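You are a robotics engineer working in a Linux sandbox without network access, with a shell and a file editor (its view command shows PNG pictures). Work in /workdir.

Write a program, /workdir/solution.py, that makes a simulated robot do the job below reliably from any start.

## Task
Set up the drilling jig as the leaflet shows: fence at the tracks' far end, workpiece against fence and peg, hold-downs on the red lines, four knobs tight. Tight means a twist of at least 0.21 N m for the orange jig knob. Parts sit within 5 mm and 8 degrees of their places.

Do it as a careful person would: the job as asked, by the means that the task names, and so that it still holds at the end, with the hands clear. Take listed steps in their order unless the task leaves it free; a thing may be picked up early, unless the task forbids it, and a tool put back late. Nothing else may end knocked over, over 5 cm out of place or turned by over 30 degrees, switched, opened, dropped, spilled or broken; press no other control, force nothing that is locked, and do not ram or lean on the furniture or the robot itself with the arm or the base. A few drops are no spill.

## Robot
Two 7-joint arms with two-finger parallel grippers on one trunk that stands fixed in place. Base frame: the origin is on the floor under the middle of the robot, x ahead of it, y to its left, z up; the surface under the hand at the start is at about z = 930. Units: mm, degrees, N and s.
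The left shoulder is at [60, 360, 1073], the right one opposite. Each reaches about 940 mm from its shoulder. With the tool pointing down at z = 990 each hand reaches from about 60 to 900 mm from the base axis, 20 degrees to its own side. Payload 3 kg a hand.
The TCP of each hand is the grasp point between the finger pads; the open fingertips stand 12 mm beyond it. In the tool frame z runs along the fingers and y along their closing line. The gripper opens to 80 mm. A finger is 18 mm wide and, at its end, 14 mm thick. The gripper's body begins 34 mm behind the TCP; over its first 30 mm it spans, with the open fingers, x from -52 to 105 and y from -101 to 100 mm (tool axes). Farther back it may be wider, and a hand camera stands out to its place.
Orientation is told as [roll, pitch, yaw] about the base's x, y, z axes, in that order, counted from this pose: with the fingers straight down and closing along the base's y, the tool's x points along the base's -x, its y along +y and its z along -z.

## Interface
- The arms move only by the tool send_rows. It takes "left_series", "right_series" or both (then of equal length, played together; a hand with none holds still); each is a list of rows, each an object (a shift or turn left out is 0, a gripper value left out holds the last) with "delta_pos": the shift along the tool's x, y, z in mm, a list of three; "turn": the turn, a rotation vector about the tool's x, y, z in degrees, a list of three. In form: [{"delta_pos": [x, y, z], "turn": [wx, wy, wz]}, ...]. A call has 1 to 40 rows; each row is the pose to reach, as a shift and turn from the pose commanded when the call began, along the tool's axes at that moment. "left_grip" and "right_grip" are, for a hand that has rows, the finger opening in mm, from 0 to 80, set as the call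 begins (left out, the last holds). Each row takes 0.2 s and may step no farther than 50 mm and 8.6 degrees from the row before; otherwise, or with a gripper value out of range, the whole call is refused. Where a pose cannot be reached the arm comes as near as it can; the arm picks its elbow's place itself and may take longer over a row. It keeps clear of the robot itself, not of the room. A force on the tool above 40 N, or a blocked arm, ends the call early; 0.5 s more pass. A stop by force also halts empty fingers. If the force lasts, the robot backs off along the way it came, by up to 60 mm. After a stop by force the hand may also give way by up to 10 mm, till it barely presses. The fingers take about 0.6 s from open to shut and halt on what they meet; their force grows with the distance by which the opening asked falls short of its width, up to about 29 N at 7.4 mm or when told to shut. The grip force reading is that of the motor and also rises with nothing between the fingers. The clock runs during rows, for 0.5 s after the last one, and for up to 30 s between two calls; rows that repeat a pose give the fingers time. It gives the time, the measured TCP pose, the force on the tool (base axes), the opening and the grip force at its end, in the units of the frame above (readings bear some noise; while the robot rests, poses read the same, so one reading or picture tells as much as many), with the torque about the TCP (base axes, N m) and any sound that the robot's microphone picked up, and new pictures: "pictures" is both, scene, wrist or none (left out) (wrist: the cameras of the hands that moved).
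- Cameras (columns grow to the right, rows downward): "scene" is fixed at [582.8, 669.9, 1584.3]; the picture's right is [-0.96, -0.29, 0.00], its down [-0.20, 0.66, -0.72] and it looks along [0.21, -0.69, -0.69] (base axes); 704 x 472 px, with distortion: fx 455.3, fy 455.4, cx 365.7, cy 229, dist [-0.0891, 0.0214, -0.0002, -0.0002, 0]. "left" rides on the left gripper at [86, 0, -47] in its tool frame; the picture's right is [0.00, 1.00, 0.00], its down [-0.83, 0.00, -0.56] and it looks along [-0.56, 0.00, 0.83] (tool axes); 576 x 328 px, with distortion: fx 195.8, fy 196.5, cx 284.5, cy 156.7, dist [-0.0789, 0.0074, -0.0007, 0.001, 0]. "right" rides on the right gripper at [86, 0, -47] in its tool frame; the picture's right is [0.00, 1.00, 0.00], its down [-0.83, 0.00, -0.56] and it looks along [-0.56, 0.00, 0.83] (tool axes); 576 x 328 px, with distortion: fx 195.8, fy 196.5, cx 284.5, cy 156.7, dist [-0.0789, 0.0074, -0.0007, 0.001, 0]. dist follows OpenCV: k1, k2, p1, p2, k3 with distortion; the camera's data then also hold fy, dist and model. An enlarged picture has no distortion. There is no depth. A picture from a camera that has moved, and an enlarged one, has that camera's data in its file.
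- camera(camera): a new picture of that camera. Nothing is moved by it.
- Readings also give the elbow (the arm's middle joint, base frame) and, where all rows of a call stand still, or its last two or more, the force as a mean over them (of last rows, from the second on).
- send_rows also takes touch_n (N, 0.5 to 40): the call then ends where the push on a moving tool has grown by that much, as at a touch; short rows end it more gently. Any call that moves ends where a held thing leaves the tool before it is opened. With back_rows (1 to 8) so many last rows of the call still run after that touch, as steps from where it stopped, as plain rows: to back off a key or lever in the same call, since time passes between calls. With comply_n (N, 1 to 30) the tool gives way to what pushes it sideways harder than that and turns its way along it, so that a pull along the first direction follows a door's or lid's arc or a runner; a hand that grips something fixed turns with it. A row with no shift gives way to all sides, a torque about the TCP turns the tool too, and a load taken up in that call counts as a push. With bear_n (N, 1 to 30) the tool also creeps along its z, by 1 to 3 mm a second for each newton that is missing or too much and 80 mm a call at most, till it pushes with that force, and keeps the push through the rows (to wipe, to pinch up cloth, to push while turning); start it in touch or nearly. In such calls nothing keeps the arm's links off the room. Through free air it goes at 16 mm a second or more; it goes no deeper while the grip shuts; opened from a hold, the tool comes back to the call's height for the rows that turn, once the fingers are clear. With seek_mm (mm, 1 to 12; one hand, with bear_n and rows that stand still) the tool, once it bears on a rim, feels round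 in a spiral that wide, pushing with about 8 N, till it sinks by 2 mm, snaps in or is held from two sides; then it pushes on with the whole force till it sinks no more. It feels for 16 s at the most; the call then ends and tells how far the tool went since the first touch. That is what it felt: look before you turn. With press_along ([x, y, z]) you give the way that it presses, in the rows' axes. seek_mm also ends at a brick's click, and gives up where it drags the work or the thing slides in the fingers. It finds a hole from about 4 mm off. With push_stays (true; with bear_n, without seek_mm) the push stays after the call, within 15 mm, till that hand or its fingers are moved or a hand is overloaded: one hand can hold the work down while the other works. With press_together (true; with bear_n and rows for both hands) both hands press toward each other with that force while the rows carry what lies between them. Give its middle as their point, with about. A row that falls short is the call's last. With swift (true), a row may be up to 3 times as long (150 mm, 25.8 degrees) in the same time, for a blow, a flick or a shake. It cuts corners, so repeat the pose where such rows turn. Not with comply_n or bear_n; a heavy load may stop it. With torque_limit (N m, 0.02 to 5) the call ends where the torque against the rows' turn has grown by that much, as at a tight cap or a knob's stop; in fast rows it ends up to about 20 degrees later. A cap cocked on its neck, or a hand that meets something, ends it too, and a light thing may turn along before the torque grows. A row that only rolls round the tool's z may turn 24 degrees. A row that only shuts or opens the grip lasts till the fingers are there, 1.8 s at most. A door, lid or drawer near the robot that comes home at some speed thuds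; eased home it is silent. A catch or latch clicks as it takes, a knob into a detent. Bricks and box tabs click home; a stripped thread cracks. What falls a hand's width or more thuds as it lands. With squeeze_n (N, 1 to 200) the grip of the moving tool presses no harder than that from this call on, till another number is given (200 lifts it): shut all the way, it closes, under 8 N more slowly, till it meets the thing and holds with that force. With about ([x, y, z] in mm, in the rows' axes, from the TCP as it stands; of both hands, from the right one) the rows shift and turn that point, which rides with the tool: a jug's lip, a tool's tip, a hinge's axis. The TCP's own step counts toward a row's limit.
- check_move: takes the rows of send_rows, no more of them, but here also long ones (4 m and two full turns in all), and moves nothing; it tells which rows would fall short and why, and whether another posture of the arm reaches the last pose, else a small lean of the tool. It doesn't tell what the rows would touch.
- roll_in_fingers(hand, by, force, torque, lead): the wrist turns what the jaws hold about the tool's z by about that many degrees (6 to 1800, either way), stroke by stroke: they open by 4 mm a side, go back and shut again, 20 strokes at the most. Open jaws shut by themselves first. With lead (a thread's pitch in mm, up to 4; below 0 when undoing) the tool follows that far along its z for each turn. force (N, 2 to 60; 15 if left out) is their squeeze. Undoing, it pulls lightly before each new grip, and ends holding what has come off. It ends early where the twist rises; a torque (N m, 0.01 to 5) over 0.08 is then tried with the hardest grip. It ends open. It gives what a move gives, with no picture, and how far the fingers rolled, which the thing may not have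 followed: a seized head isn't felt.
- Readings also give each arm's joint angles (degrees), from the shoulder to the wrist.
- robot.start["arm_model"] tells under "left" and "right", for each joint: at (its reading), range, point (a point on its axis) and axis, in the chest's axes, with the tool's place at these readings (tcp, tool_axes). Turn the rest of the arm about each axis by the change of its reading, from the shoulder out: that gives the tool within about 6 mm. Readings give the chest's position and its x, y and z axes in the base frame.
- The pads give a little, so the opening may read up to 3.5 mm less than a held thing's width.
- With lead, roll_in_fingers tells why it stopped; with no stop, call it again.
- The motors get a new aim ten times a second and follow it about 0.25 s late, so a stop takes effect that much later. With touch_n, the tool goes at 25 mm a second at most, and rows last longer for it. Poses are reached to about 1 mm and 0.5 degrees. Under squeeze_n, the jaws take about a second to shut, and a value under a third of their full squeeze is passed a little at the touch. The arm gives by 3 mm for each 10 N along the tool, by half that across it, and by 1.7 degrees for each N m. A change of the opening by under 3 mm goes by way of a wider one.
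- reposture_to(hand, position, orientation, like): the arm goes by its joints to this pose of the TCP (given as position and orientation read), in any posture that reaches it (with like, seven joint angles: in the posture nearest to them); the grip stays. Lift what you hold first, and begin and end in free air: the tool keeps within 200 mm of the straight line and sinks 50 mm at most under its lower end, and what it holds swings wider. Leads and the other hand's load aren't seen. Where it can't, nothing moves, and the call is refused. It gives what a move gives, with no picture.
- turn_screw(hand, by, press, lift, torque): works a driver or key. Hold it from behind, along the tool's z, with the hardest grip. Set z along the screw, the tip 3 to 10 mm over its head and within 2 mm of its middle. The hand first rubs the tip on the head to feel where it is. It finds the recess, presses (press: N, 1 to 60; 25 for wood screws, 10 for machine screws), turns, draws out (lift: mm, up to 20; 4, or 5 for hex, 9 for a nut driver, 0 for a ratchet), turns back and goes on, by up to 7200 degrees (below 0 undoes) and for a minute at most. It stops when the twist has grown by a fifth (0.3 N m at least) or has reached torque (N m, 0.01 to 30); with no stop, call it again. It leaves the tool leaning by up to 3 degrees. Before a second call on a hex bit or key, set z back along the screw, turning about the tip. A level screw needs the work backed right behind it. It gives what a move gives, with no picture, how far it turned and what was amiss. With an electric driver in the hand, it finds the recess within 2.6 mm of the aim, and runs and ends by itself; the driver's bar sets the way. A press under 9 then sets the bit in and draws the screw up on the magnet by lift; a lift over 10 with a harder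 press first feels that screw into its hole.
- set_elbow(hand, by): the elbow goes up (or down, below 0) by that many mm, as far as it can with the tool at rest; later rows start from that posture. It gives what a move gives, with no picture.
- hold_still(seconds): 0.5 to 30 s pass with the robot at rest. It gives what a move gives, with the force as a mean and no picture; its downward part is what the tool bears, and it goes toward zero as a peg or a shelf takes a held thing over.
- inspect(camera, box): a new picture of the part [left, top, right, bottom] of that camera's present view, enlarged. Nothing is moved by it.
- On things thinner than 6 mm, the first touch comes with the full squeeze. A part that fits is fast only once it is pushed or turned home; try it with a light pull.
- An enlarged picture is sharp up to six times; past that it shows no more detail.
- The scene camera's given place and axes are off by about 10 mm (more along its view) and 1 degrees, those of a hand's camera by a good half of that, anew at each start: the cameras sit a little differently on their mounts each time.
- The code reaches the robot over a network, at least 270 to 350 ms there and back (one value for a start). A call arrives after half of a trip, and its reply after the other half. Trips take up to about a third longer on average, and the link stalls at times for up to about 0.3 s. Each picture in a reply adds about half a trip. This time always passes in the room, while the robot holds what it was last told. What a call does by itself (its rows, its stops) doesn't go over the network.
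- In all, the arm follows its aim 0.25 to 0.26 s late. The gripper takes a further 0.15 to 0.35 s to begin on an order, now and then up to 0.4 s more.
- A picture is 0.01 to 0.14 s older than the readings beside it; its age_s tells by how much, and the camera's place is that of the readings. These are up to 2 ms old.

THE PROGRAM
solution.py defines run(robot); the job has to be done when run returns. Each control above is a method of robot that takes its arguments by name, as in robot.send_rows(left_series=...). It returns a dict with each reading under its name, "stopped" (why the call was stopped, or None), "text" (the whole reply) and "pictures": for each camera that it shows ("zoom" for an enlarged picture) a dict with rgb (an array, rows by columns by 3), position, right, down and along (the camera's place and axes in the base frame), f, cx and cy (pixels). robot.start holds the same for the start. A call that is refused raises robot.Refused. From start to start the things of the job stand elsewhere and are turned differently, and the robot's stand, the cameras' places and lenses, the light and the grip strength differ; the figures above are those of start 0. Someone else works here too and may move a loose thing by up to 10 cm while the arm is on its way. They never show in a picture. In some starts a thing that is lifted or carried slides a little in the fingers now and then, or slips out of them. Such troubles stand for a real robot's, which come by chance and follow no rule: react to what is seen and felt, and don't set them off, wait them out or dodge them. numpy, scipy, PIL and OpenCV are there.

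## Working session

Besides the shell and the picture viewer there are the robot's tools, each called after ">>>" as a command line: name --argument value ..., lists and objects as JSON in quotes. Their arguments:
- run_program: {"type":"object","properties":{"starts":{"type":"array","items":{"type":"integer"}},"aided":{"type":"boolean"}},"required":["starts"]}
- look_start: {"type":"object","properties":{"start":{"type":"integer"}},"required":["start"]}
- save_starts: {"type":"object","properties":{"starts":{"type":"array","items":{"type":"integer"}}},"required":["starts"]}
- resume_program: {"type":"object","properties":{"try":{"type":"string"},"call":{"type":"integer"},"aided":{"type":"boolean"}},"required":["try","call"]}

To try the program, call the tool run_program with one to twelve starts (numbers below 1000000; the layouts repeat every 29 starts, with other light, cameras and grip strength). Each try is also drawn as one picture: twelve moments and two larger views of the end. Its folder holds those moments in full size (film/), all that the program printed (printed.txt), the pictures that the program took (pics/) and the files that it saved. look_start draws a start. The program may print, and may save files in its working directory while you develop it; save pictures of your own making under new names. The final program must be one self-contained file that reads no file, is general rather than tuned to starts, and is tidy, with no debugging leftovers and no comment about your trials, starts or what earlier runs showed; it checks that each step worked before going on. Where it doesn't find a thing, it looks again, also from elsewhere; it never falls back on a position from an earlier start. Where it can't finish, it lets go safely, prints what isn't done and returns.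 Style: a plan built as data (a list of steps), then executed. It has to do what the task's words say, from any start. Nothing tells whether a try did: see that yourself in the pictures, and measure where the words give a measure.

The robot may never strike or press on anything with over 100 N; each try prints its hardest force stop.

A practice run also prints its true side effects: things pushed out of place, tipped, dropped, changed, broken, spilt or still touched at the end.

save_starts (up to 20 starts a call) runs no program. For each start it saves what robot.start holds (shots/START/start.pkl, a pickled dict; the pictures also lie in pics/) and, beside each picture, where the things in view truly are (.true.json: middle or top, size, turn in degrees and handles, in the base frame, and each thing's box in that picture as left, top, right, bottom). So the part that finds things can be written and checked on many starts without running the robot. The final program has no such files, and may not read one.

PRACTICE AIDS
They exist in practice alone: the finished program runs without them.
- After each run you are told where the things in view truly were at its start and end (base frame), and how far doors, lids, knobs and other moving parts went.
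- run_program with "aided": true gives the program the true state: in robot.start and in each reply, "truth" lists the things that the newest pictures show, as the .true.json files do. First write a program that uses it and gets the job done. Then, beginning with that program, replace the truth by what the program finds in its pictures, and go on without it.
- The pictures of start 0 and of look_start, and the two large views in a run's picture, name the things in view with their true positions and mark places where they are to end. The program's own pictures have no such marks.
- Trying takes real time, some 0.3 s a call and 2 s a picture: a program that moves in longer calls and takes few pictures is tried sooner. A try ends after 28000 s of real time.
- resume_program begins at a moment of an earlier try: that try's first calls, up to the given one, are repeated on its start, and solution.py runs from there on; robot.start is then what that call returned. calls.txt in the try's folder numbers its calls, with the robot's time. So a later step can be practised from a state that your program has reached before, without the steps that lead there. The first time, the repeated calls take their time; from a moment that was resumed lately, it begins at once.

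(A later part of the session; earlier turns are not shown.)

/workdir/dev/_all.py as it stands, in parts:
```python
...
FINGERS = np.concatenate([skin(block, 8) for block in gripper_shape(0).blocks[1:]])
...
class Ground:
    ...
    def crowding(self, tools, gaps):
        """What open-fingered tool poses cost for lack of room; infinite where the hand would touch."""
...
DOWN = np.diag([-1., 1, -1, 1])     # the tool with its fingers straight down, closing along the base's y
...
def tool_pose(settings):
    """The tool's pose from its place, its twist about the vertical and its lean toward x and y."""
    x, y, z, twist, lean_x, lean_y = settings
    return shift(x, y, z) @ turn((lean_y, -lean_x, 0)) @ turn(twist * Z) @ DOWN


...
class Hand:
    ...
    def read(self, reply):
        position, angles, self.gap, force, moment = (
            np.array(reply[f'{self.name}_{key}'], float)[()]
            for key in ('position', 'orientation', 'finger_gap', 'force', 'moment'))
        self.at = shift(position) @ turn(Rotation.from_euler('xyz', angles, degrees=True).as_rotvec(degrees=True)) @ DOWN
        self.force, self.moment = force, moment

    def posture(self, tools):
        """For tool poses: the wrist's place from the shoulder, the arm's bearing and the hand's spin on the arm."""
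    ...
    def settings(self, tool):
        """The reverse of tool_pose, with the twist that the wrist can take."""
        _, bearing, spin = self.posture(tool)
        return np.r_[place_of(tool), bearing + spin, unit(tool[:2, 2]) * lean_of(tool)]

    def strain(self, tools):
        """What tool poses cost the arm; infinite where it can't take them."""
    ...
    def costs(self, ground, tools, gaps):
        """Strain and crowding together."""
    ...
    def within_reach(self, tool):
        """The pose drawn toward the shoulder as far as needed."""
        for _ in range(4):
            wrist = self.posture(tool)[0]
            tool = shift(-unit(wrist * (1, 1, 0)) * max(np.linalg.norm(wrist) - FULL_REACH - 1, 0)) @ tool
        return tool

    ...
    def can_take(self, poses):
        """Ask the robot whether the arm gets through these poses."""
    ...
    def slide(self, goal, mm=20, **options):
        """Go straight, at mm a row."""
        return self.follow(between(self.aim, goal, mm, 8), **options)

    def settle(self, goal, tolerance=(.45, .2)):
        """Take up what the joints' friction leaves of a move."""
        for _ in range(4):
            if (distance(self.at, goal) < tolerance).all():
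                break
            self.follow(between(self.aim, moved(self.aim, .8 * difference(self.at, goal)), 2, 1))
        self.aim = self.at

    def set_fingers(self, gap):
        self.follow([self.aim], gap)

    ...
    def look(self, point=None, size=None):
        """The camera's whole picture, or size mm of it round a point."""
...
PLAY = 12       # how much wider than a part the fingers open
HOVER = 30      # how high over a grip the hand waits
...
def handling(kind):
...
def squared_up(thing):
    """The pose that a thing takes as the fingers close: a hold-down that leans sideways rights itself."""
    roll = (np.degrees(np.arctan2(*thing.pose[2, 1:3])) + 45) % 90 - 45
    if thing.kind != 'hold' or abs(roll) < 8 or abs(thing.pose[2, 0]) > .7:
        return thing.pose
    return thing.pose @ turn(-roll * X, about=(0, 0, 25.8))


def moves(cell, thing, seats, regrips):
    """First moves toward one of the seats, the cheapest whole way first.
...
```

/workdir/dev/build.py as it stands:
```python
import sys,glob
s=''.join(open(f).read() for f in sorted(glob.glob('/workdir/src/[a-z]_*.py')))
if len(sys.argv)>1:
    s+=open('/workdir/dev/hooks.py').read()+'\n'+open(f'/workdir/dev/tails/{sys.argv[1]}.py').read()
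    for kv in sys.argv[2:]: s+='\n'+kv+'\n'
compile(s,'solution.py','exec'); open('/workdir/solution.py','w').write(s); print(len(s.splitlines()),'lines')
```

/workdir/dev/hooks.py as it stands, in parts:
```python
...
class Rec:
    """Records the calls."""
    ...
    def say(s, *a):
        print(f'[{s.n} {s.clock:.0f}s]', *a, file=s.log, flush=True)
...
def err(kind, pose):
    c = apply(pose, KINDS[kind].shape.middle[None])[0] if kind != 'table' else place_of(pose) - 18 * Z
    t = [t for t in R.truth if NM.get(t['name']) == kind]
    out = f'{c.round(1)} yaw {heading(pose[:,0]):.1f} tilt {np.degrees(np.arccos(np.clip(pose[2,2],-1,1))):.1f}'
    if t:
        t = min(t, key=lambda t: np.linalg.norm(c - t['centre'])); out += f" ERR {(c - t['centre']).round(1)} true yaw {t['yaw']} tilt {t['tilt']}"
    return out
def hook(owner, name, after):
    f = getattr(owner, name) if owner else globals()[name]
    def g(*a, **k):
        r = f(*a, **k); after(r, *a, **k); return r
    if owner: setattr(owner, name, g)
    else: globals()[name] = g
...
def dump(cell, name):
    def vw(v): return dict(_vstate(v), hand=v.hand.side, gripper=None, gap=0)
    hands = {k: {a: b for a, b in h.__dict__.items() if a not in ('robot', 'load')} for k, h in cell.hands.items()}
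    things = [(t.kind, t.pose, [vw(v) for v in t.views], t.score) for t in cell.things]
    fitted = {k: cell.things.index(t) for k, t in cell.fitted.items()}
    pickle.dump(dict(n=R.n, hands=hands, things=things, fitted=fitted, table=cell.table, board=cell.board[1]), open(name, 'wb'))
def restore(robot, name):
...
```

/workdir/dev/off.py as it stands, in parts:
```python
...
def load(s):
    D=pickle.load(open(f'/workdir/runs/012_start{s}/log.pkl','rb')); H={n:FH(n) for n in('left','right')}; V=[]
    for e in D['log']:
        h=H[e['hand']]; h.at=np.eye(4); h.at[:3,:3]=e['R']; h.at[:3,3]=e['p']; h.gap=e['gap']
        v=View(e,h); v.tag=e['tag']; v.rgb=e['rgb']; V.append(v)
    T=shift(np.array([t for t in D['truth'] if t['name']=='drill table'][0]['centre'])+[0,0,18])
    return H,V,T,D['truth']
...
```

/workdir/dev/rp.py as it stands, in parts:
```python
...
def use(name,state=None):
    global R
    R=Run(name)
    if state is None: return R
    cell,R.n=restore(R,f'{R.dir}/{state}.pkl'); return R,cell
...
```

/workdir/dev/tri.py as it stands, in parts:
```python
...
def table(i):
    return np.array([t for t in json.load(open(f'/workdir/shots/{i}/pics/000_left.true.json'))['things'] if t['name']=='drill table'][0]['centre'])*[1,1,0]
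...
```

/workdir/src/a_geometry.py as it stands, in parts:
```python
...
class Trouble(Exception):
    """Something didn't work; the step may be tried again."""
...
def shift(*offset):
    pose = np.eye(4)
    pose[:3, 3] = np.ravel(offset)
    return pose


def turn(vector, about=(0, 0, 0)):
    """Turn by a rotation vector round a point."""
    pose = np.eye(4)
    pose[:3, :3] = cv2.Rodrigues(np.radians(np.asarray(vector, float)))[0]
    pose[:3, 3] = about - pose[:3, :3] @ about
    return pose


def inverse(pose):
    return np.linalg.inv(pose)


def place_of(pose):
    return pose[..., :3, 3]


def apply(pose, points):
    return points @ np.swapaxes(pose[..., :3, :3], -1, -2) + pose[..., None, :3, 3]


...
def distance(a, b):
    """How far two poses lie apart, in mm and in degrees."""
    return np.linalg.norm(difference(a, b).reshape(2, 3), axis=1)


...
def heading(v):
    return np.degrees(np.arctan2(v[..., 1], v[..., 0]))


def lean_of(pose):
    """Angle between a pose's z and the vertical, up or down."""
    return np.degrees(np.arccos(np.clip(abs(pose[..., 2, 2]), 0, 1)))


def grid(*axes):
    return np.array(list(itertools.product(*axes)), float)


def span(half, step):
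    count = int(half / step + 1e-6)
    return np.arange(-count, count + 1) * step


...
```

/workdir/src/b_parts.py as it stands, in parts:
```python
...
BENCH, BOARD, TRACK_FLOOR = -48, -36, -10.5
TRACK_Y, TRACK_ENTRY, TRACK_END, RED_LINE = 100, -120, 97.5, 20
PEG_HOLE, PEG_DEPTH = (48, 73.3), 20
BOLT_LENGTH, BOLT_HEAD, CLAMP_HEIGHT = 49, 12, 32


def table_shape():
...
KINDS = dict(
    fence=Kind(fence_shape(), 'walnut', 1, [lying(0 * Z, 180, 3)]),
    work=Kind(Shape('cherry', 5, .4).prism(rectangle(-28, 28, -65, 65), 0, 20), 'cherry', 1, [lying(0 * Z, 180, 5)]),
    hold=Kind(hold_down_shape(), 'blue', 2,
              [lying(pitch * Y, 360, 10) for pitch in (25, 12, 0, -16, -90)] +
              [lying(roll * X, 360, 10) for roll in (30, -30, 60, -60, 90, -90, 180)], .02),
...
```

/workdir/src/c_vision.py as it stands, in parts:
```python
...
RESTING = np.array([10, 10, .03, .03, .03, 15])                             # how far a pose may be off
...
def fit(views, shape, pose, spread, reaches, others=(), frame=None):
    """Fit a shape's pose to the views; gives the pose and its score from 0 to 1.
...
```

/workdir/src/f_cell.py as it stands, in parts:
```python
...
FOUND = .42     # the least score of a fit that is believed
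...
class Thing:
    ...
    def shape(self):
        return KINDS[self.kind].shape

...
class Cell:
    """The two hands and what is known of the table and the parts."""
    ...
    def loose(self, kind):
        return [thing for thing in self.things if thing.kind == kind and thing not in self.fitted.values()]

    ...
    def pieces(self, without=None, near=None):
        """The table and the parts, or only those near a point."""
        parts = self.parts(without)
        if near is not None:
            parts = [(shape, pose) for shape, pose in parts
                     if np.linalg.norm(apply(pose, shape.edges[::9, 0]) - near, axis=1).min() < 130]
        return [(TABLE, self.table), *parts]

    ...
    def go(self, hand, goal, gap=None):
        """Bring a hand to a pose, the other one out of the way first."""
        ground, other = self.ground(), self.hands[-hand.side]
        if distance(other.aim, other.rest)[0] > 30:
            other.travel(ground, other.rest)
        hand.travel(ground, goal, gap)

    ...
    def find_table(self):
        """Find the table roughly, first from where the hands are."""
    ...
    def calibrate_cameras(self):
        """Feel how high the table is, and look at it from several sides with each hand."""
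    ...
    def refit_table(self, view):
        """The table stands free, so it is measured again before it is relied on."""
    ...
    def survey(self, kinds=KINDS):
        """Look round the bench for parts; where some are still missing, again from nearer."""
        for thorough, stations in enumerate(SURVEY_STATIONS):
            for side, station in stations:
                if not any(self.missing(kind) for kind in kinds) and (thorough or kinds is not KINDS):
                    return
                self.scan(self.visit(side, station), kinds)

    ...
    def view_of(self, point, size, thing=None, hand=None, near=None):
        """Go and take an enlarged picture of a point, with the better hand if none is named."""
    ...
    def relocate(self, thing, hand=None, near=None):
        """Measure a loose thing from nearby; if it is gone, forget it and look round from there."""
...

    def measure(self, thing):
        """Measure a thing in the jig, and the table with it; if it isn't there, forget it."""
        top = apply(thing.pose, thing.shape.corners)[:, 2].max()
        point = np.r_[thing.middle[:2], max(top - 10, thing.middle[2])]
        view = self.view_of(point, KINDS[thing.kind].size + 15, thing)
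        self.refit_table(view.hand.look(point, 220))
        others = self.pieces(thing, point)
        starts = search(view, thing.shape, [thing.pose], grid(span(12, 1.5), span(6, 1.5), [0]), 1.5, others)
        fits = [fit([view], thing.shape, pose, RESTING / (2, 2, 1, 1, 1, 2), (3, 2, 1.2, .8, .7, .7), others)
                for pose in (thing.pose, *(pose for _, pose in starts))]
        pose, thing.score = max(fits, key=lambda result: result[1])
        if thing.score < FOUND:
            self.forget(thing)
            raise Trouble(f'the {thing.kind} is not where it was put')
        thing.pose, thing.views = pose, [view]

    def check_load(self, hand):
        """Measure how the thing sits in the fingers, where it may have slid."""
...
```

```bash
cd /workdir && cat > src/h_skills.py <<'E'


# ---------------------------------------------------------------- taking and setting down

NUDGES = [(0, 0), (0, 0), (1.3, 0), (-1.3, 0), (0, 1.3), (0, -1.3), (1.8, 1.8), (-1.8, -1.8), (1.8, -1.8), (-1.8, 1.8)]


def close_on(hand, tool, width):
    """Lower the open fingers round something and shut them."""
    if hand.slide(tool, 4, touch_n=5):
        raise Trouble('the fingers met something on the way down')
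    hand.settle(tool, (.7, .4))
    hand.set_fingers(0)
    if abs(hand.gap + 1 - width) > 3.2:
        hand.set_fingers(width + PLAY)
        raise Trouble('the fingers did not find the part')


def pick(cell, thing, move):
    hand = move.hand
    cell.go(hand, shift(HOVER * Z) @ move.start @ move.grip, move.width + PLAY)
    cell.confirm(thing, hand)
    close_on(hand, squared_up(thing) @ move.grip, move.width)
    hand.load, hand.held = thing, inverse(move.grip)


def release(hand, width):
    thing, thing.pose, thing.views = hand.load, hand.at @ hand.held, []
    hand.load = None
    hand.set_fingers(width + PLAY)


def line_up(cell, hand, goal):
    """Bring the load to a pose in free air, allowing for how it now sits in the fingers."""
    above = shift(8 * Z) @ goal @ inverse(hand.held)
    if distance(hand.aim, above)[0] > 20:
        cell.go(hand, hand.within_reach(above))
    cell.check_load(hand)
    tool = goal @ inverse(hand.held)
    if not np.isfinite(cell.ground().crowding(tool[None], np.array([hand.gap]))[0] + hand.strain(shift(-5 * Z) @ tool)):
        raise Trouble(f'the {hand.load.kind} has slid too far in the fingers')
    hand.slide(tool, 4)
    hand.settle(tool)


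def lower(hand, depth, touch):
    """Feel the load down by up to depth mm and a little more; gives how much of the depth is left."""
    start = hand.at[2, 3]
    hand.slide(shift(-(depth + 3) * Z) @ hand.aim, 1, touch_n=touch)
    return hand.at[2, 3] - start + depth


def set_down(cell, hand, goal, width):
    line_up(cell, hand, shift(4 * Z) @ goal)
    lower(hand, 4, 2.5)
    release(hand, width)


def slip_over(cell, hand, goal, rise, touch):
    """Lower the load into or over its place, feeling round if it stands on a rim."""
    for nudge in NUDGES:
        line_up(cell, hand, shift(*nudge, rise) @ goal)
        left = lower(hand, rise, touch)
        if left < 2.5:
            return
        hand.slide(shift((rise - left + 4) * Z) @ hand.aim, 4)
    raise Trouble(f'the {hand.load.kind} does not go down into its place')


def push(cell, thing, point, way, travel, to_stop, twists=(0, 90, 180, 270)):
    """Push a thing with the shut fingertips, from a point at its foot; by travel mm, or on till it stops."""
    ground, whole, options = cell.ground(thing), cell.ground(), []
    aside, top = np.cross(Z, way), apply(thing.pose, thing.shape.corners)[:, 2].max()
    for twist, forward, sideways, rise in grid(twists, (10, 20, 30, 40), span(30, 15), (2.6, 7, 12)):
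        tool = turn(sideways * way - forward * aside) @ turn((heading(way) + twist) * Z) @ DOWN
        tips = apply(tool, FINGERS)
        tips[:, 2] += rise - tips[:, 2].min()
        lead = (tips[tips[:, 2] < top - point[2]] @ way).max() - 1
        tool = shift(point - lead * way + (rise - apply(tool, FINGERS)[:, 2].min()) * Z) @ tool
        path = np.array([shift(along * way) @ tool for along in np.linspace(-9, travel + 2, 6)])
        for hand in cell.hands.values():
            cost = hand.costs(ground, path, 0).max() + hand.costs(whole, path[:1], 0)[0] / 4
            options.append((cost + rise / 3 + 2 * (distance(hand.aim, hand.rest)[0] < 30), hand, tool))
    cost, hand, tool = min(options, key=lambda option: option[0])
    if not np.isfinite(cost):
        raise Trouble(f'there is no room to push the {thing.kind}')
    start = shift(-9 * way) @ tool
    cell.go(hand, hand.within_reach(shift(12 * Z) @ start), 0)
    if hand.slide(start, 3, touch_n=4):
        raise Trouble('the fingers met something on the way down')
    hand.settle(start, (.8, .5))
    if not hand.slide(shift((travel - 4) * way) @ tool, 4, touch_n=5):
        hand.slide(shift((travel + 3 * to_stop) * way) @ tool, .5, touch_n=2.5)
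    thing.pose = shift(max((place_of(hand.at) - place_of(tool)) @ way, 0) * way) @ thing.pose
    hand.slide(shift(4 * (Z - way)) @ hand.aim, 3)


# ---------------------------------------------------------------- the jobs

class Job:
    """How one kind of part goes into the jig: where to, how it is seated, and what finishes it."""
    rise = 0    # how high over its seat the part comes in
    touch = 4   # the push at which lowering stops

    def __init__(self, cell, step):
        self.cell, self.step = cell, step

    @property
    def thing(self):
        return self.cell.fitted[self.step.name]

    @property
    def target(self):
        return self.cell.table @ shift(self.step.place) @ turn(self.step.yaw * Z)

    @property
    def error(self):
        """How far the part's foot is from its place, in the table's axes."""
        return place_of(inverse(self.cell.table) @ self.thing.pose) - self.step.place

    def aim(self):
        """Measure what the part goes onto."""
        for name in self.step.over:
            self.cell.measure(self.cell.fitted[name])
        if not self.step.over:
            self.cell.refit_table(self.cell.view_of(place_of(self.goals()[0]) * (1, 1, 0) + self.cell.table[2, 3] * Z, 200))

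    def over_bolts(self):
        """The target, moved to where its bolts really stand."""
        tips = np.array([place_of(self.cell.fitted[name].pose) for name in self.step.over])
        yaw = (heading(tips[-1] - tips[0]) - heading(self.target[:, 1]) + 90) % 180 - 90 if len(tips) > 1 else 0
        return shift((tips.mean(0) - place_of(self.target)) * (1, 1, 0)) @ self.target @ turn(yaw * Z)

    def goals(self):
        return [self.over_bolts() @ turn(yaw * Z) for yaw in (0, 180)]

    def efforts(self, ground, poses):
        return handling(self.step.kind).efforts(self.cell.hands.values(), ground, poses, self.rise)

    def seats(self, ground):
        return self.goals(), self.efforts(ground, self.goals())

    def seat(self, hand, goal):
        slip_over(self.cell, hand, goal, self.rise, self.touch)

    def finish(self):
        self.cell.measure(self.thing)
        askew = (heading(self.thing.pose[:, 0]) - heading(self.target[:, 0]) + 90) % 180 - 90
        if np.linalg.norm(self.error[:2]) > 4 or (abs(askew) > 5 and self.step.kind != 'peg'):
            self.cell.fitted.pop(self.step.name)
            raise Trouble('it sits off its place')


class PegJob(Job):
    rise, touch = PEG_DEPTH + 3, 6

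    def goals(self):
        ends = np.eye(4), turn(180 * X, about=KINDS['peg'].shape.middle)
        return [self.target @ turn(yaw * Z) @ end for yaw in range(0, 360, 30) for end in ends]

    def finish(self):
        self.thing.pose = self.target
        super().finish()


class BoltJob(Job):
    """The head is fed into the track's open end, let go, and pushed along."""
    rise = 10
    OUTSIDE, INSIDE = TRACK_ENTRY - BOLT_HEAD - 5, -90

    def goals(self):
        entry = self.cell.table @ shift(self.OUTSIDE, self.step.place[1], TRACK_FLOOR + 2.5)
        return [entry @ turn(yaw * Z) for yaw in (0, 180)]

    def seats(self, ground):
        goals, way = self.goals(), self.cell.table[:3, 0]
        inside = [shift((self.INSIDE - self.OUTSIDE) * way - 2.5 * Z) @ goal for goal in goals]
        blocked = ground.above(apply(goals[0], KINDS['bolt'].shape.corners), 2).min() < 1
        return goals, np.maximum(self.efforts(ground, goals), self.efforts(ground, inside)) + (np.inf if blocked else 0)

    def seat(self, hand, goal):
        way, aside = self.cell.table[:3, :2].T
        for nudge in (0, 0, 1.2, -1.2, 2.4, -2.4):
            line_up(self.cell, hand, shift(nudge * aside) @ goal)
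            outside = hand.aim
            hand.slide(shift((self.INSIDE - self.OUTSIDE) * way) @ outside, 1.2, touch_n=4)
            if (place_of(hand.at) - place_of(outside)) @ way > 2 * BOLT_HEAD + 3:
                lower(hand, 2.5, 2)
                return
            hand.slide(outside, 3)
        raise Trouble('the bolt does not enter the track')

    def finish(self):
        at_end = self.step.place[0] == FAR_END
        for _ in range(5):
            self.cell.measure(self.thing)
            ahead = -self.error[0]
            if abs(ahead) < 1.5:
                return
            way = np.sign(ahead) * self.cell.table[:3, 0]
            point = place_of(self.thing.pose) - 3.9 * way - TRACK_FLOOR * Z
            push(self.cell, self.thing, point, way, abs(ahead), at_end, (0, 180))
        raise Trouble('the bolt does not slide to its place')


class FenceJob(Job):
    rise, touch = BOLT_LENGTH + TRACK_FLOOR + 4, 2.5


class WorkJob(Job):
    """Set down with room for the fingers, then pushed against the fence and the peg."""
    rise = 4

    def goals(self):
        return [self.target @ shift(-24, -3, 0) @ turn(yaw * Z) for yaw in (0, 180)]

    def finish(self):
        for _ in range(4):
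            self.cell.measure(self.thing)
            corners = apply(inverse(self.target) @ self.thing.pose, self.thing.shape.corners)
            fence = apply(inverse(self.target), place_of(self.cell.fitted[self.step.against].pose)[None])[0, 0] - 25
            to_fence, to_peg = fence - corners[:, 0].min() - 56, -65 - corners[:, 1].min()
            if max(to_fence, to_peg) < .9:
                return
            way, aside = self.target[:3, :2].T
            if to_fence > .9:
                middle = apply(self.target, corners.mean(0)[None] * (1, 1, 0))[0]
                push(self.cell, self.thing, middle - 28 * way, way, fence - corners[:, 0].mean() - 28, True)
            push(self.cell, self.thing, apply(self.target, np.array([[6, corners[:, 1].min(), 0]]))[0], aside, to_peg, True)
        raise Trouble('the workpiece does not lie against fence and peg')


class HoldDownJob(Job):
    rise = BOLT_LENGTH + TRACK_FLOOR - 20 + 4

    def goals(self):
        return [self.over_bolts()]


class KnobJob(Job):
    """Started on its bolt by the hand that brings it, then turned down stroke by stroke."""
    rise = 10

    def goals(self):
        return [self.over_bolts() @ turn(-yaw * Z) for yaw in range(0, 360, 15)]

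    def turning(self, efforts, stroke):
        """The efforts of turning clockwise by stroke degrees from each goal."""
        return np.max([np.roll(efforts, -k, 0) for k in range(stroke // 15 + 1)], 0)

    def seats(self, ground):
        return self.goals(), self.turning(self.efforts(ground, self.goals()), 120)
E
cat > src/i_run.py <<'E'


# ---------------------------------------------------------------- the plan

@dataclass
class Step:
    name: str
    kind: str
    place: tuple        # the part's foot in the table's frame
    yaw: float = 0
    over: tuple = ()    # the bolts that it goes over
    against: str = ''


PLAN = [
    Step('stop peg', 'peg', (*PEG_HOLE, -PEG_DEPTH)),
    Step('left fence bolt', 'bolt', (FAR_END, TRACK_Y, TRACK_FLOOR)),
    Step('right fence bolt', 'bolt', (FAR_END, -TRACK_Y, TRACK_FLOOR)),
    Step('fence', 'fence', (FAR_END, 0, 0), over=('left fence bolt', 'right fence bolt')),
    Step('left fence knob', 'knob', (FAR_END, TRACK_Y, CLAMP_HEIGHT), over=('left fence bolt',)),
    Step('right fence knob', 'knob', (FAR_END, -TRACK_Y, CLAMP_HEIGHT), over=('right fence bolt',)),
    Step('left clamp bolt', 'bolt', (RED_LINE, TRACK_Y, TRACK_FLOOR)),
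    Step('right clamp bolt', 'bolt', (RED_LINE, -TRACK_Y, TRACK_FLOOR)),
    Step('workpiece', 'work', (32.5, .3, 0), against='fence'),
    Step('left hold-down', 'hold', (RED_LINE, TRACK_Y, 0), -90, over=('left clamp bolt',)),
    Step('right hold-down', 'hold', (RED_LINE, -TRACK_Y, 0), 90, over=('right clamp bolt',)),
    Step('left clamp knob', 'knob', (RED_LINE, TRACK_Y, CLAMP_HEIGHT), over=('left clamp bolt',)),
    Step('right clamp knob', 'knob', (RED_LINE, -TRACK_Y, CLAMP_HEIGHT), over=('right clamp bolt',))]
JOBS = dict(peg=PegJob, bolt=BoltJob, fence=FenceJob, work=WorkJob, hold=HoldDownJob, knob=KnobJob)


def choose(cell, job):
    """The loose part that is easiest to bring in, and the first move for it."""
    if not cell.loose(job.step.kind):
        cell.survey([job.step.kind])
    direct = {thing: moves(cell, thing, job.seats, 0) for thing in cell.loose(job.step.kind)}
    for thing in sorted(direct, key=lambda thing: direct[thing][0].cost if direct[thing] else np.inf):
        for move in moves(cell, thing, job.seats, 3)[:1]:
            return thing, move
    raise Trouble(f'there is no {job.step.kind} that can be taken')


def bring_in(cell, job):
    """Take a part and seat it in the jig, with new grips on the way where needed."""
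    job.aim()
    thing, move = choose(cell, job)
    for _ in range(6):
        if not cell.relocate(thing, move.hand, move.start @ move.grip):
            raise Trouble(f'the {thing.kind} is no longer where it lay')
        options = moves(cell, thing, job.seats, 3)
        move = next((move for move in options if move.hand.can_take([move.start @ move.grip, move.goal @ move.grip])), None)
        if move is None:
            raise Trouble(f'the {thing.kind} cannot be taken')
        pick(cell, thing, move)
        if move.final:
            job.seat(move.hand, move.goal)
            release(move.hand, move.width)
            cell.fitted[job.step.name] = thing
            return
        set_down(cell, move.hand, move.goal, move.width)
        move = next(iter(moves(cell, thing, job.seats, 3)), move)
    raise Trouble(f'the {thing.kind} does not come to lie as needed')


def carry_out(cell, step):
    job = JOBS[step.kind](cell, step)
    if step.name not in cell.fitted:
        bring_in(cell, job)
    job.finish()
E
python3 - <<'E'
p='/workdir/src/b_parts.py'; s=open(p).read()
s=s.replace("BOLT_LENGTH, BOLT_HEAD, CLAMP_HEIGHT = 49, 12, 32\n","BOLT_LENGTH, BOLT_HEAD, CLAMP_HEIGHT = 49, 12, 32\nFAR_END = TRACK_END - BOLT_HEAD\n")
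open(p,'w').write(s)
p='/workdir/src/f_cell.py'; s=open(p).read()
s=s.replace('''    def measure(self, thing):''','''    def confirm(self, thing, hand):
        """A last look from just above a thing, before the fingers go down."""
        view, others = hand.look(thing.middle, KINDS[thing.kind].size + 15), self.pieces(thing, thing.middle)
        pose, score = fit([view, *thing.views], thing.shape, thing.pose, RESTING / (3, 3, 1, 1, 1, 3), (3, 2, 1.2, .8, .7), others)
        if fit([view], thing.shape, pose, RESTING / (9, 9, 1, 1, 1, 9), (1.2, .8, .7), others)[1] < .6 * FOUND:
            raise Trouble(f'the {thing.kind} has been moved')
        thing.pose = pose

    def measure(self, thing):''')
open(p,'w').write(s)
E
cat > dev/t14.py <<'E'
"""plan offline: all steps with ideal placement"""
import rp,sys,time
from rp import *
def desc(m,cell):
    a,b=m.hand.settings(m.start@m.grip),m.hand.settings(m.goal@m.grip)
    return f"{m.hand.name[0]} c{m.cost:.0f} L{lean_of(m.start@m.grip):.0f}>{lean_of(m.goal@m.grip):.0f}"+('' if m.final else f" stage(T{np.degrees(np.arccos(np.clip(m.goal[2,2],-1,1))):.0f})")
for n in sys.argv[1:]:
    r,cell=use(n,'state0'); r.quiet=True; out=[]; t0=time.time()
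    for step in PLAN:
        job=JOBS[step.kind](cell,step); o=[]
        try:
            thing,m=choose(cell,job)
            for k in range(6):
                o.append(desc(m,cell)); thing.pose=m.goal
                if m.final: break
                m=moves(cell,thing,job.seats,3)[0]
        except (Trouble,IndexError) as e:
            o.append('FAIL '+str(e)); thing=(cell.loose(step.kind) or [Thing(step.kind,None,[],1)])[0]
        thing.pose=job.target; cell.fitted[step.name]=thing
        out.append(step.kind+': '+' , '.join(o))
    print(n,round(time.time()-t0),' | '.join(out),flush=True)
E
cd dev; sed -i 's/^def choose(cell, job):/def choose(cell, job):/' ../src/i_run.py; (python3 t14.py 014_start{2,3,5} & python3 t14.py 014_start{6,14} 013_start13; wait)
```

```text
014_start2 23 peg: l c1 L10>10 | bolt: r c0 L0>0 | bolt: l c0 L0>0 | fence: r c8 L20>20 | knob: r c15 L0>0 stage(T0) , l c3 L20>20 | knob: r c0 L0>0 | bolt: l c0 L0>0 | bolt: l c1 L10>10 | work: FAIL there is no work that can be taken | hold: l c6 L14>20 | hold: r c4 L2>10 | knob: r c1 L10>10 | knob: r c0 L0>0
014_start6 27 peg: l c1 L10>10 | bolt: l c0 L0>0 | bolt: l c4 L20>20 | fence: l c9 L10>10 | knob: l c3 L20>20 | knob: r c3 L20>20 | bolt: l c9 L30>30 | bolt: l c46 L1>1 stage(T101) , l c31 L41>60 stage(T0) , l c0 L0>0 | work: FAIL there is no work that can be taken | hold: l c2 L6>10 | hold: r c17 L16>16 stage(T16) , r c3 L6>10 | knob: l c1 L10>10 | knob: r c0 L0>0
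014_start3 23 peg: l c0 L0>0 | bolt: l c0 L0>0 | bolt: l c0 L0>0 | fence: l c5 L10>10 | knob: l c4 L20>20 | knob: r c7 L30>30 | bolt: l c0 L0>0 | bolt: l c0 L0>0 | work: FAIL there is no work that can be taken | hold: r c16 L3>4 stage(T16) , l c3 L4>20 | hold: r c2 L1>10 | knob: r c12 L0>0 stage(T0) , l c0 L0>0 | knob: l c30 L40>50 stage(T0) , l c0 L0>0
014_start14 25 peg: l c1 L10>10 | bolt: l c0 L0>0 | bolt: l c0 L0>0 | fence: l c4 L10>10 | knob: l c2 L10>10 | knob: r c3 L20>20 | bolt: l c0 L0>0 | bolt: l c52 L2>2 stage(T98) , l c35 L38>60 stage(T0) , l c0 L0>0 | work: FAIL there is no work that can be taken | hold: r c21 L30>14 stage(T16) , l c3 L6>10 | hold: r c2 L3>10 | knob: r c32 L30>60 stage(T0) , l c0 L0>0 | knob: r c0 L0>0
014_start5 29 peg: l c1 L10>10 | bolt: l c0 L0>0 | bolt: l c0 L0>0 | fence: FAIL there is no fence that can be taken | knob: r c24 L0>0 stage(T0) , l c12 L40>40 | knob: r c7 L30>30 | bolt: l c0 L0>0 | bolt: l c0 L0>0 | work: FAIL there is no work that can be taken | hold: l c2 L3>10 | hold: r c2 L5>10 | knob: r c13 L0>0 stage(T0) , l c1 L0>0 | knob: r c75 L0>0 stage(T180) , r c61 L50>40 stage(T90) , l c28 L60>30 stage(T0) , r c0 L0>0
013_start13 24 peg: l c2 L20>20 | bolt: l c0 L0>0 | bolt: l c0 L0>0 | fence: FAIL there is no fence that can be taken | knob: l c1 L10>10 | knob: r c3 L20>20 | bolt: l c1 L10>10 | bolt: l c1 L10>10 | work: FAIL there is no work that can be taken | hold: r c15 L4>4 stage(T16) , l c3 L6>10 | hold: FAIL there is no hold that can be taken | knob: r c12 L0>0 stage(T0) , l c0 L0>0 | knob: r c0 L0>0
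```

```bash
cd /workdir/dev && cat > t15.py <<'E'
import rp
from rp import *
r,cell=use('014_start5','state0')
for tx,ty in ((760,-10),(760,90),(710,-10),(710,-60)):
  for off in (40,60,80,100,120):
    out=[]
    for lean in (20,30,40,50,60):
        best=999
        for h in cell.hands.values():
            t=tool_pose((tx+85.5,ty+off*h.side,978+41+19,90*h.side,0,-lean*h.side))
            best=min(best,np.linalg.norm(h.posture(t)[0]))
        out.append(round(best))
    print(tx,ty,off,out)
E
python3 t15.py; python3 - <<'E'
import pickle
d=pickle.load(open('/workdir/shots/5/start.pkl','rb')); print(d['chest position'] if 'chest position' in d else d.keys())
for k in (0,5,16,22,27,13):
    d=pickle.load(open(f'/workdir/shots/{k}/start.pkl','rb')); print(k,[d[x] for x in d if 'chest' in x][0], d['arm_model']['left'][0] if isinstance(d['arm_model']['left'],list) else list(d['arm_model']['left'].items())[0][1][:2])
E
```

```text
760 -10 40 [749, 737, 727, 718, 712]
760 -10 60 [743, 732, 723, 715, 709]
760 -10 80 [738, 728, 719, 711, 706]
760 -10 100 [734, 724, 716, 709, 704]
760 -10 120 [730, 721, 713, 707, 702]
760 90 40 [730, 721, 713, 707, 702]
760 90 60 [726, 718, 711, 705, 701]
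760 90 80 [723, 716, 709, 704, 701]
760 90 100 [721, 714, 708, 704, 701]
760 90 120 [719, 713, 708, 704, 701]
710 -10 40 [702, 689, 679, 670, 663]
710 -10 60 [696, 684, 674, 666, 659]
710 -10 80 [691, 680, 670, 662, 656]
710 -10 100 [686, 676, 667, 660, 654]
710 -10 120 [682, 672, 664, 657, 652]
710 -60 40 [689, 678, 669, 661, 655]
710 -60 60 [684, 674, 665, 658, 653]
710 -60 80 [680, 671, 663, 657, 652]
710 -60 100 [677, 668, 661, 655, 651]
710 -60 120 [674, 666, 660, 655, 651]
[-0.1, 0.2, 1073.1]
0 [-0.0, -0.1, 1072.9] [9.94, -18.39]
5 [-0.1, 0.2, 1073.1] [17.23, 2.25]
16 [0.1, 0.0, 1073.0] [8.19, 2.78]
22 [-0.0, -0.2, 1073.1] [10.16, -10.46]
27 [-0.0, -0.1, 1072.9] [21.37, -13.82]
13 [-0.1, 0.1, 1072.9] [5.72, -8.79]
```

```bash
cd /workdir; ls pics | head -60; ls shots/5 shots/5/pics; cat shots/5/pics/*scene*.true.json | head -c 1800
```

```text
a.png
b.png
bolt.png
fence.png
hold.png
knob.png
m0.png
m12.png
m18.png
m6.png
peg.png
work.png
shots/5:
pics
start.pkl

shots/5/pics:
000_left.json
000_left.png
000_left.true.json
000_right.json
000_right.png
000_right.true.json
000_scene.json
000_scene.png
000_scene.true.json
{"time_s": 0.0, "things": [{"name": "stop peg", "centre": [808.0, 250.0, 964.0], "size": [16.0, 16.0, 45.0], "yaw": 147.0, "tilt": 0, "foot_top_z": [942.0, 987.0], "box": [200, 297, 215, 324]}, {"name": "walnut jig fence", "centre": [765.0, 197.0, 958.0], "size": [280.0, 50.0, 32.0], "yaw": 0.0, "tilt": 0, "foot_top_z": [942.0, 974.0], "box": [179, 263, 327, 353]}, {"name": "cherry workpiece", "centre": [705.0, -219.0, 952.0], "size": [130.0, 56.0, 20.0], "yaw": 0.0, "tilt": 0, "foot_top_z": [942.0, 962.0], "box": [363, 189, 426, 222]}, {"name": "hold-down arm", "centre": [775.0, -437.0, 937.0], "size": [82.0, 24.0, 32.0], "yaw": -64.0, "tilt": 16, "foot_top_z":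 [911.0, 964.0], "box": [404, 151, 413, 175]}, {"name": "hold-down arm", "centre": [593.0, -206.0, 943.0], "size": [82.0, 24.0, 32.0], "yaw": 117.0, "tilt": 6, "foot_top_z": [922.0, 963.0], "box": [431, 210, 446, 241]}, {"name": "track bolt", "centre": [732.0, 409.0, 955.0], "size": [19.0, 24.0, 49.0], "yaw": 170.0, "tilt": 0, "foot_top_z": [930.0, 979.0], "box": [160, 391, 182, 424]}, {"name": "track bolt", "centre": [598.0, 121.0, 955.0], "size": [19.0, 24.0, 49.0], "yaw": -17.0, "tilt": 0, "foot_top_z": [930.0, 979.0], "box": [351, 301, 367, 330]}, {"name": "track bolt", "centre": [579.0, 226.0, 955.0], "size": [19.0, 24.0, 49.0], "yaw": 10.0, "tilt": 0, "foot_top_z": [930.0, 979.0], "box": [326, 348, 342, 379]}, {"name": "track bolt", "centre": [572.0, 298.0, 955.0], "size": [19.0, 24.0, 49.0], "yaw": 10.0, "tilt": 0, "foot_top_z": [930.0, 979.0], "box": [301, 385, 319, 416]}, {"name": "orange jig knob", "centre": [649.0, -298.0, 953.0], "size": [30.0, 35.0, 22.0], "yaw": -6.0, "tilt": 0, "foot_top_z": [942.0, 964.0], "box": [424, 188, 440, 201]}, {"name": "orange jig knob", "centre": [563.0, -294.0, 941.0], 
```

```bash
cd /workdir && sed -i 's/shift(-24, -3, 0) @ turn(yaw/shift(-34, -3, 0) @ turn(yaw/' src/h_skills.py && cat >> dev/hooks.py <<'E'
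hook(Cell, 'confirm', lambda r, c, t, h: R.say('confirm', t.kind, err(t.kind, t.pose)))
_pick = pick
def pick(cell, thing, m):
    R.say('PICK', thing.kind, m.hand.name, f'cost {m.cost:.1f} lean {lean_of(m.start@m.grip):.0f}>{lean_of(m.goal@m.grip):.0f} final {m.final} tcp', place_of(m.grip)); _pick(cell, thing, m)
hook(None, 'lower', lambda r, *a: R.say('lower left', round(r, 2)))
hook(None, 'release', lambda r, *a: R.say('released'))
_push = push
def push(cell, thing, point, way, travel, *a):
    R.say('PUSH', thing.kind, way, round(travel, 1)); _push(cell, thing, point, way, travel, *a)
_ti = Trouble.__init__
def _tinit(s, *a):
    _ti(s, *a); R and R.say('TROUBLE', *a)
Trouble.__init__ = _tinit
E
cat > dev/tails/steps.py <<'E'
FROM, FIRST, LAST = None, 0, 13
def run(robot):
    global R
    R = Rec(robot); done = []
    try:
        if FROM:
            cell, R.n = restore(R, f'/workdir/runs/{FROM}/state{FIRST}.pkl')
        else:
            cell = Cell(R); cell.find_table(); cell.calibrate_cameras(); cell.survey(); dump(cell, 'state0.pkl')
        for k in range(FIRST, LAST):
            R.say('=== STEP', k, PLAN[k].name)
            carry_out(cell, PLAN[k]); dump(cell, f'state{k+1}.pkl'); done.append((k + 1, R.n, round(R.clock)))
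    except Exception:
        R.say(traceback.format_exc()); print(traceback.format_exc()[-500:])
    print(done, round(time.time()-R.t0))
E
python3 dev/build.py steps "LAST=4"
```

```text
1665 lines
```

>>> run_program --starts '[3,2]' --aided true

```text
start 3: the program ran to its end; ended at 127 s after 81 calls; force stops 0; side effects: none; picture: runs/015_start3/film.png
truly, at the start (base frame, mm): stop peg middle [810.0, 436.0, 964.0], turned 169.0 degrees; walnut jig fence middle [715.0, 297.0, 958.0], turned 0.0 degrees; cherry workpiece middle [655.0, -119.0, 952.0], turned 0.0 degrees; hold-down arm middle [610.0, -332.0, 937.0], turned -124.0 degrees; hold-down arm middle [835.0, -267.0, 949.0], turned 142.0 degrees; track bolt middle [672.0, 346.0, 967.0], turned 78.0 degrees; track bolt middle [779.0, 493.0, 955.0], turned -111.0 degrees; track bolt middle [730.0, 512.0, 955.0], turned -46.0 degrees; track bolt middle [579.0, 398.0, 967.0], turned -51.0 degrees; orange jig knob middle [534.0, -200.0, 945.0], turned -70.0 degrees; orange jig knob middle [537.0, -311.0, 941.0], turned 17.0 degrees; orange jig knob middle [690.0, -195.0, 953.0], turned -180.0 degrees; orange jig knob middle [703.0, -332.0, 941.0], turned -57.0 degrees; drill table middle [710.0, 90.0, 960.0], turned -90.0 degrees; jig parts board middle [740.0, 90.0, 946.0], turned -90.0 degrees; long cardboard box middle [740.0, -630.0, 1030.0], turned -178.0 degrees
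truly, at the end (base frame, mm): stop peg middle [793.0, 349.0, 964.0], turned 157.0 degrees; walnut jig fence middle [715.0, 297.0, 958.0], turned 0.0 degrees; cherry workpiece middle [655.0, -119.0, 952.0], turned 0.0 degrees; hold-down arm middle [610.0, -332.0, 937.0], turned -124.0 degrees; hold-down arm middle [835.0, -267.0, 949.0], turned 142.0 degrees; track bolt middle [672.0, 346.0, 967.0], turned 78.0 degrees; track bolt middle [779.0, 493.0, 955.0], turned -111.0 degrees; track bolt middle [730.0, 512.0, 955.0], turned -46.0 degrees; track bolt middle [579.0, 398.0, 967.0], turned -52.0 degrees; orange jig knob middle [534.0, -200.0, 945.0], turned -70.0 degrees; orange jig knob middle [537.0, -311.0, 941.0], turned 17.0 degrees; orange jig knob middle [690.0, -195.0, 953.0], turned 180.0 degrees; orange jig knob middle [703.0, -332.0, 941.0], turned -57.0 degrees; drill table middle [710.0, 90.0, 960.0], turned -90.0 degrees; jig parts board middle [740.0, 90.0, 946.0], turned -90.0 degrees; leaflet middle [1039.0, 9.0, 1063.0], turned -90.0 degrees
truly, parts that move: end chest top drawer slides from 0 (shut) to 420 (open) mm: 0 at the start, 0 to 0 on the way, 0 at the end
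, in line_up
    cell.go(hand, hand.within_reach(above))
    ~~~~~~~^^^^^^^^^^^^^^^^^^^^^^^^^^^^^^^^
  File "solution.py", line 940, in go
    hand.travel(ground, goal, gap)
    ~~~~~~~~~~~^^^^^^^^^^^^^^^^^^^
  File "solution.py", line 848, in travel
    self.follow(up + across + down, gap)
    ~~~~~~~~~~~^^^^^^^^^^^^^^^^^^^^^^^^^
  File "solution.py", line 804, in follow
    raise Trouble(f'the {self.load.kind} slipped out of the fingers')
<run_path>.Trouble: the peg slipped out of the fingers

[] 151

start 2: the program ran to its end; ended at 364 s after 192 calls; force stops 0; side effects: none; picture: runs/015_start2/film.png
truly, at the start (base frame, mm): stop peg middle [850.0, 257.0, 964.0], turned -126.0 degrees; walnut jig fence middle [760.0, 157.0, 958.0], turned 179.0 degrees; cherry workpiece middle [655.0, -269.0, 952.0], turned 0.0 degrees; hold-down arm middle [534.0, -337.0, 943.0], turned 166.0 degrees; hold-down arm middle [840.0, -376.0, 949.0], turned 92.0 degrees; track bolt middle [842.0, 218.0, 967.0], turned 16.0 degrees; track bolt middle [556.0, 330.0, 955.0], turned 60.0 degrees; track bolt middle [519.0, 91.0, 955.0], turned -96.0 degrees; track bolt middle [761.0, 307.0, 967.0], turned -146.0 degrees; orange jig knob middle [615.0, -345.0, 953.0], turned -180.0 degrees; orange jig knob middle [550.0, -452.0, 941.0], turned -124.0 degrees; orange jig knob middle [754.0, -385.0, 953.0], turned -144.0 degrees; orange jig knob middle [683.0, -505.0, 941.0], turned -80.0 degrees; drill table middle [710.0, -60.0, 960.0], turned -90.0 degrees; jig parts board middle [740.0, -60.0, 946.0], turned -90.0 degrees
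truly, at the end (base frame, mm): stop peg middle [758.0, 13.0, 980.0], turned 176.0 degrees; walnut jig fence middle [760.0, 157.0, 958.0], turned 179.0 degrees; cherry workpiece middle [655.0, -269.0, 952.0], turned 0.0 degrees; hold-down arm middle [534.0, -337.0, 943.0], turned 166.0 degrees; hold-down arm middle [840.0, -376.0, 949.0], turned 92.0 degrees; track bolt middle [842.0, 218.0, 967.0], turned 16.0 degrees; track bolt middle [795.0, -160.0, 992.0], turned 90.0 degrees; track bolt middle [795.0, 40.0, 992.0], turned -90.0 degrees; track bolt middle [761.0, 307.0, 967.0], turned -146.0 degrees; orange jig knob middle [615.0, -345.0, 953.0], turned -180.0 degrees; orange jig knob middle [550.0, -452.0, 941.0], turned -124.0 degrees; orange jig knob middle [754.0, -385.0, 953.0], turned -144.0 degrees; orange jig knob middle [683.0, -505.0, 941.0], turned -80.0 degrees; drill table middle [710.0, -60.0, 960.0], turned -90.0 degrees; jig parts board middle [740.0, -60.0, 946.0], turned -90.0 degrees; spare bar lamp middle [527.0, 667.0, 941.0], turned -172.0 degrees
Traceback (most recent call last):
  File "solution.py", line 1660, in run
    carry_out(cell, PLAN[k]); dump(cell, f'state{k+1}.pkl'); done.append((k + 1, R.n, round(R.clock)))
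    ~~~~~~~~~^^^^^^^^^^^^^^^
  File "solution.py", line 1553, in carry_out
    bring_in(cell, job)
    ~~~~~~~~^^^^^^^^^^^
  File "solution.py", line 1538, in bring_in
    raise Trouble(f'the {thing.kind} cannot be taken')
<run_path>.Trouble: the fence cannot be taken

[(1, 87, 148), (2, 133, 244), (3, 178, 346)] 400
```

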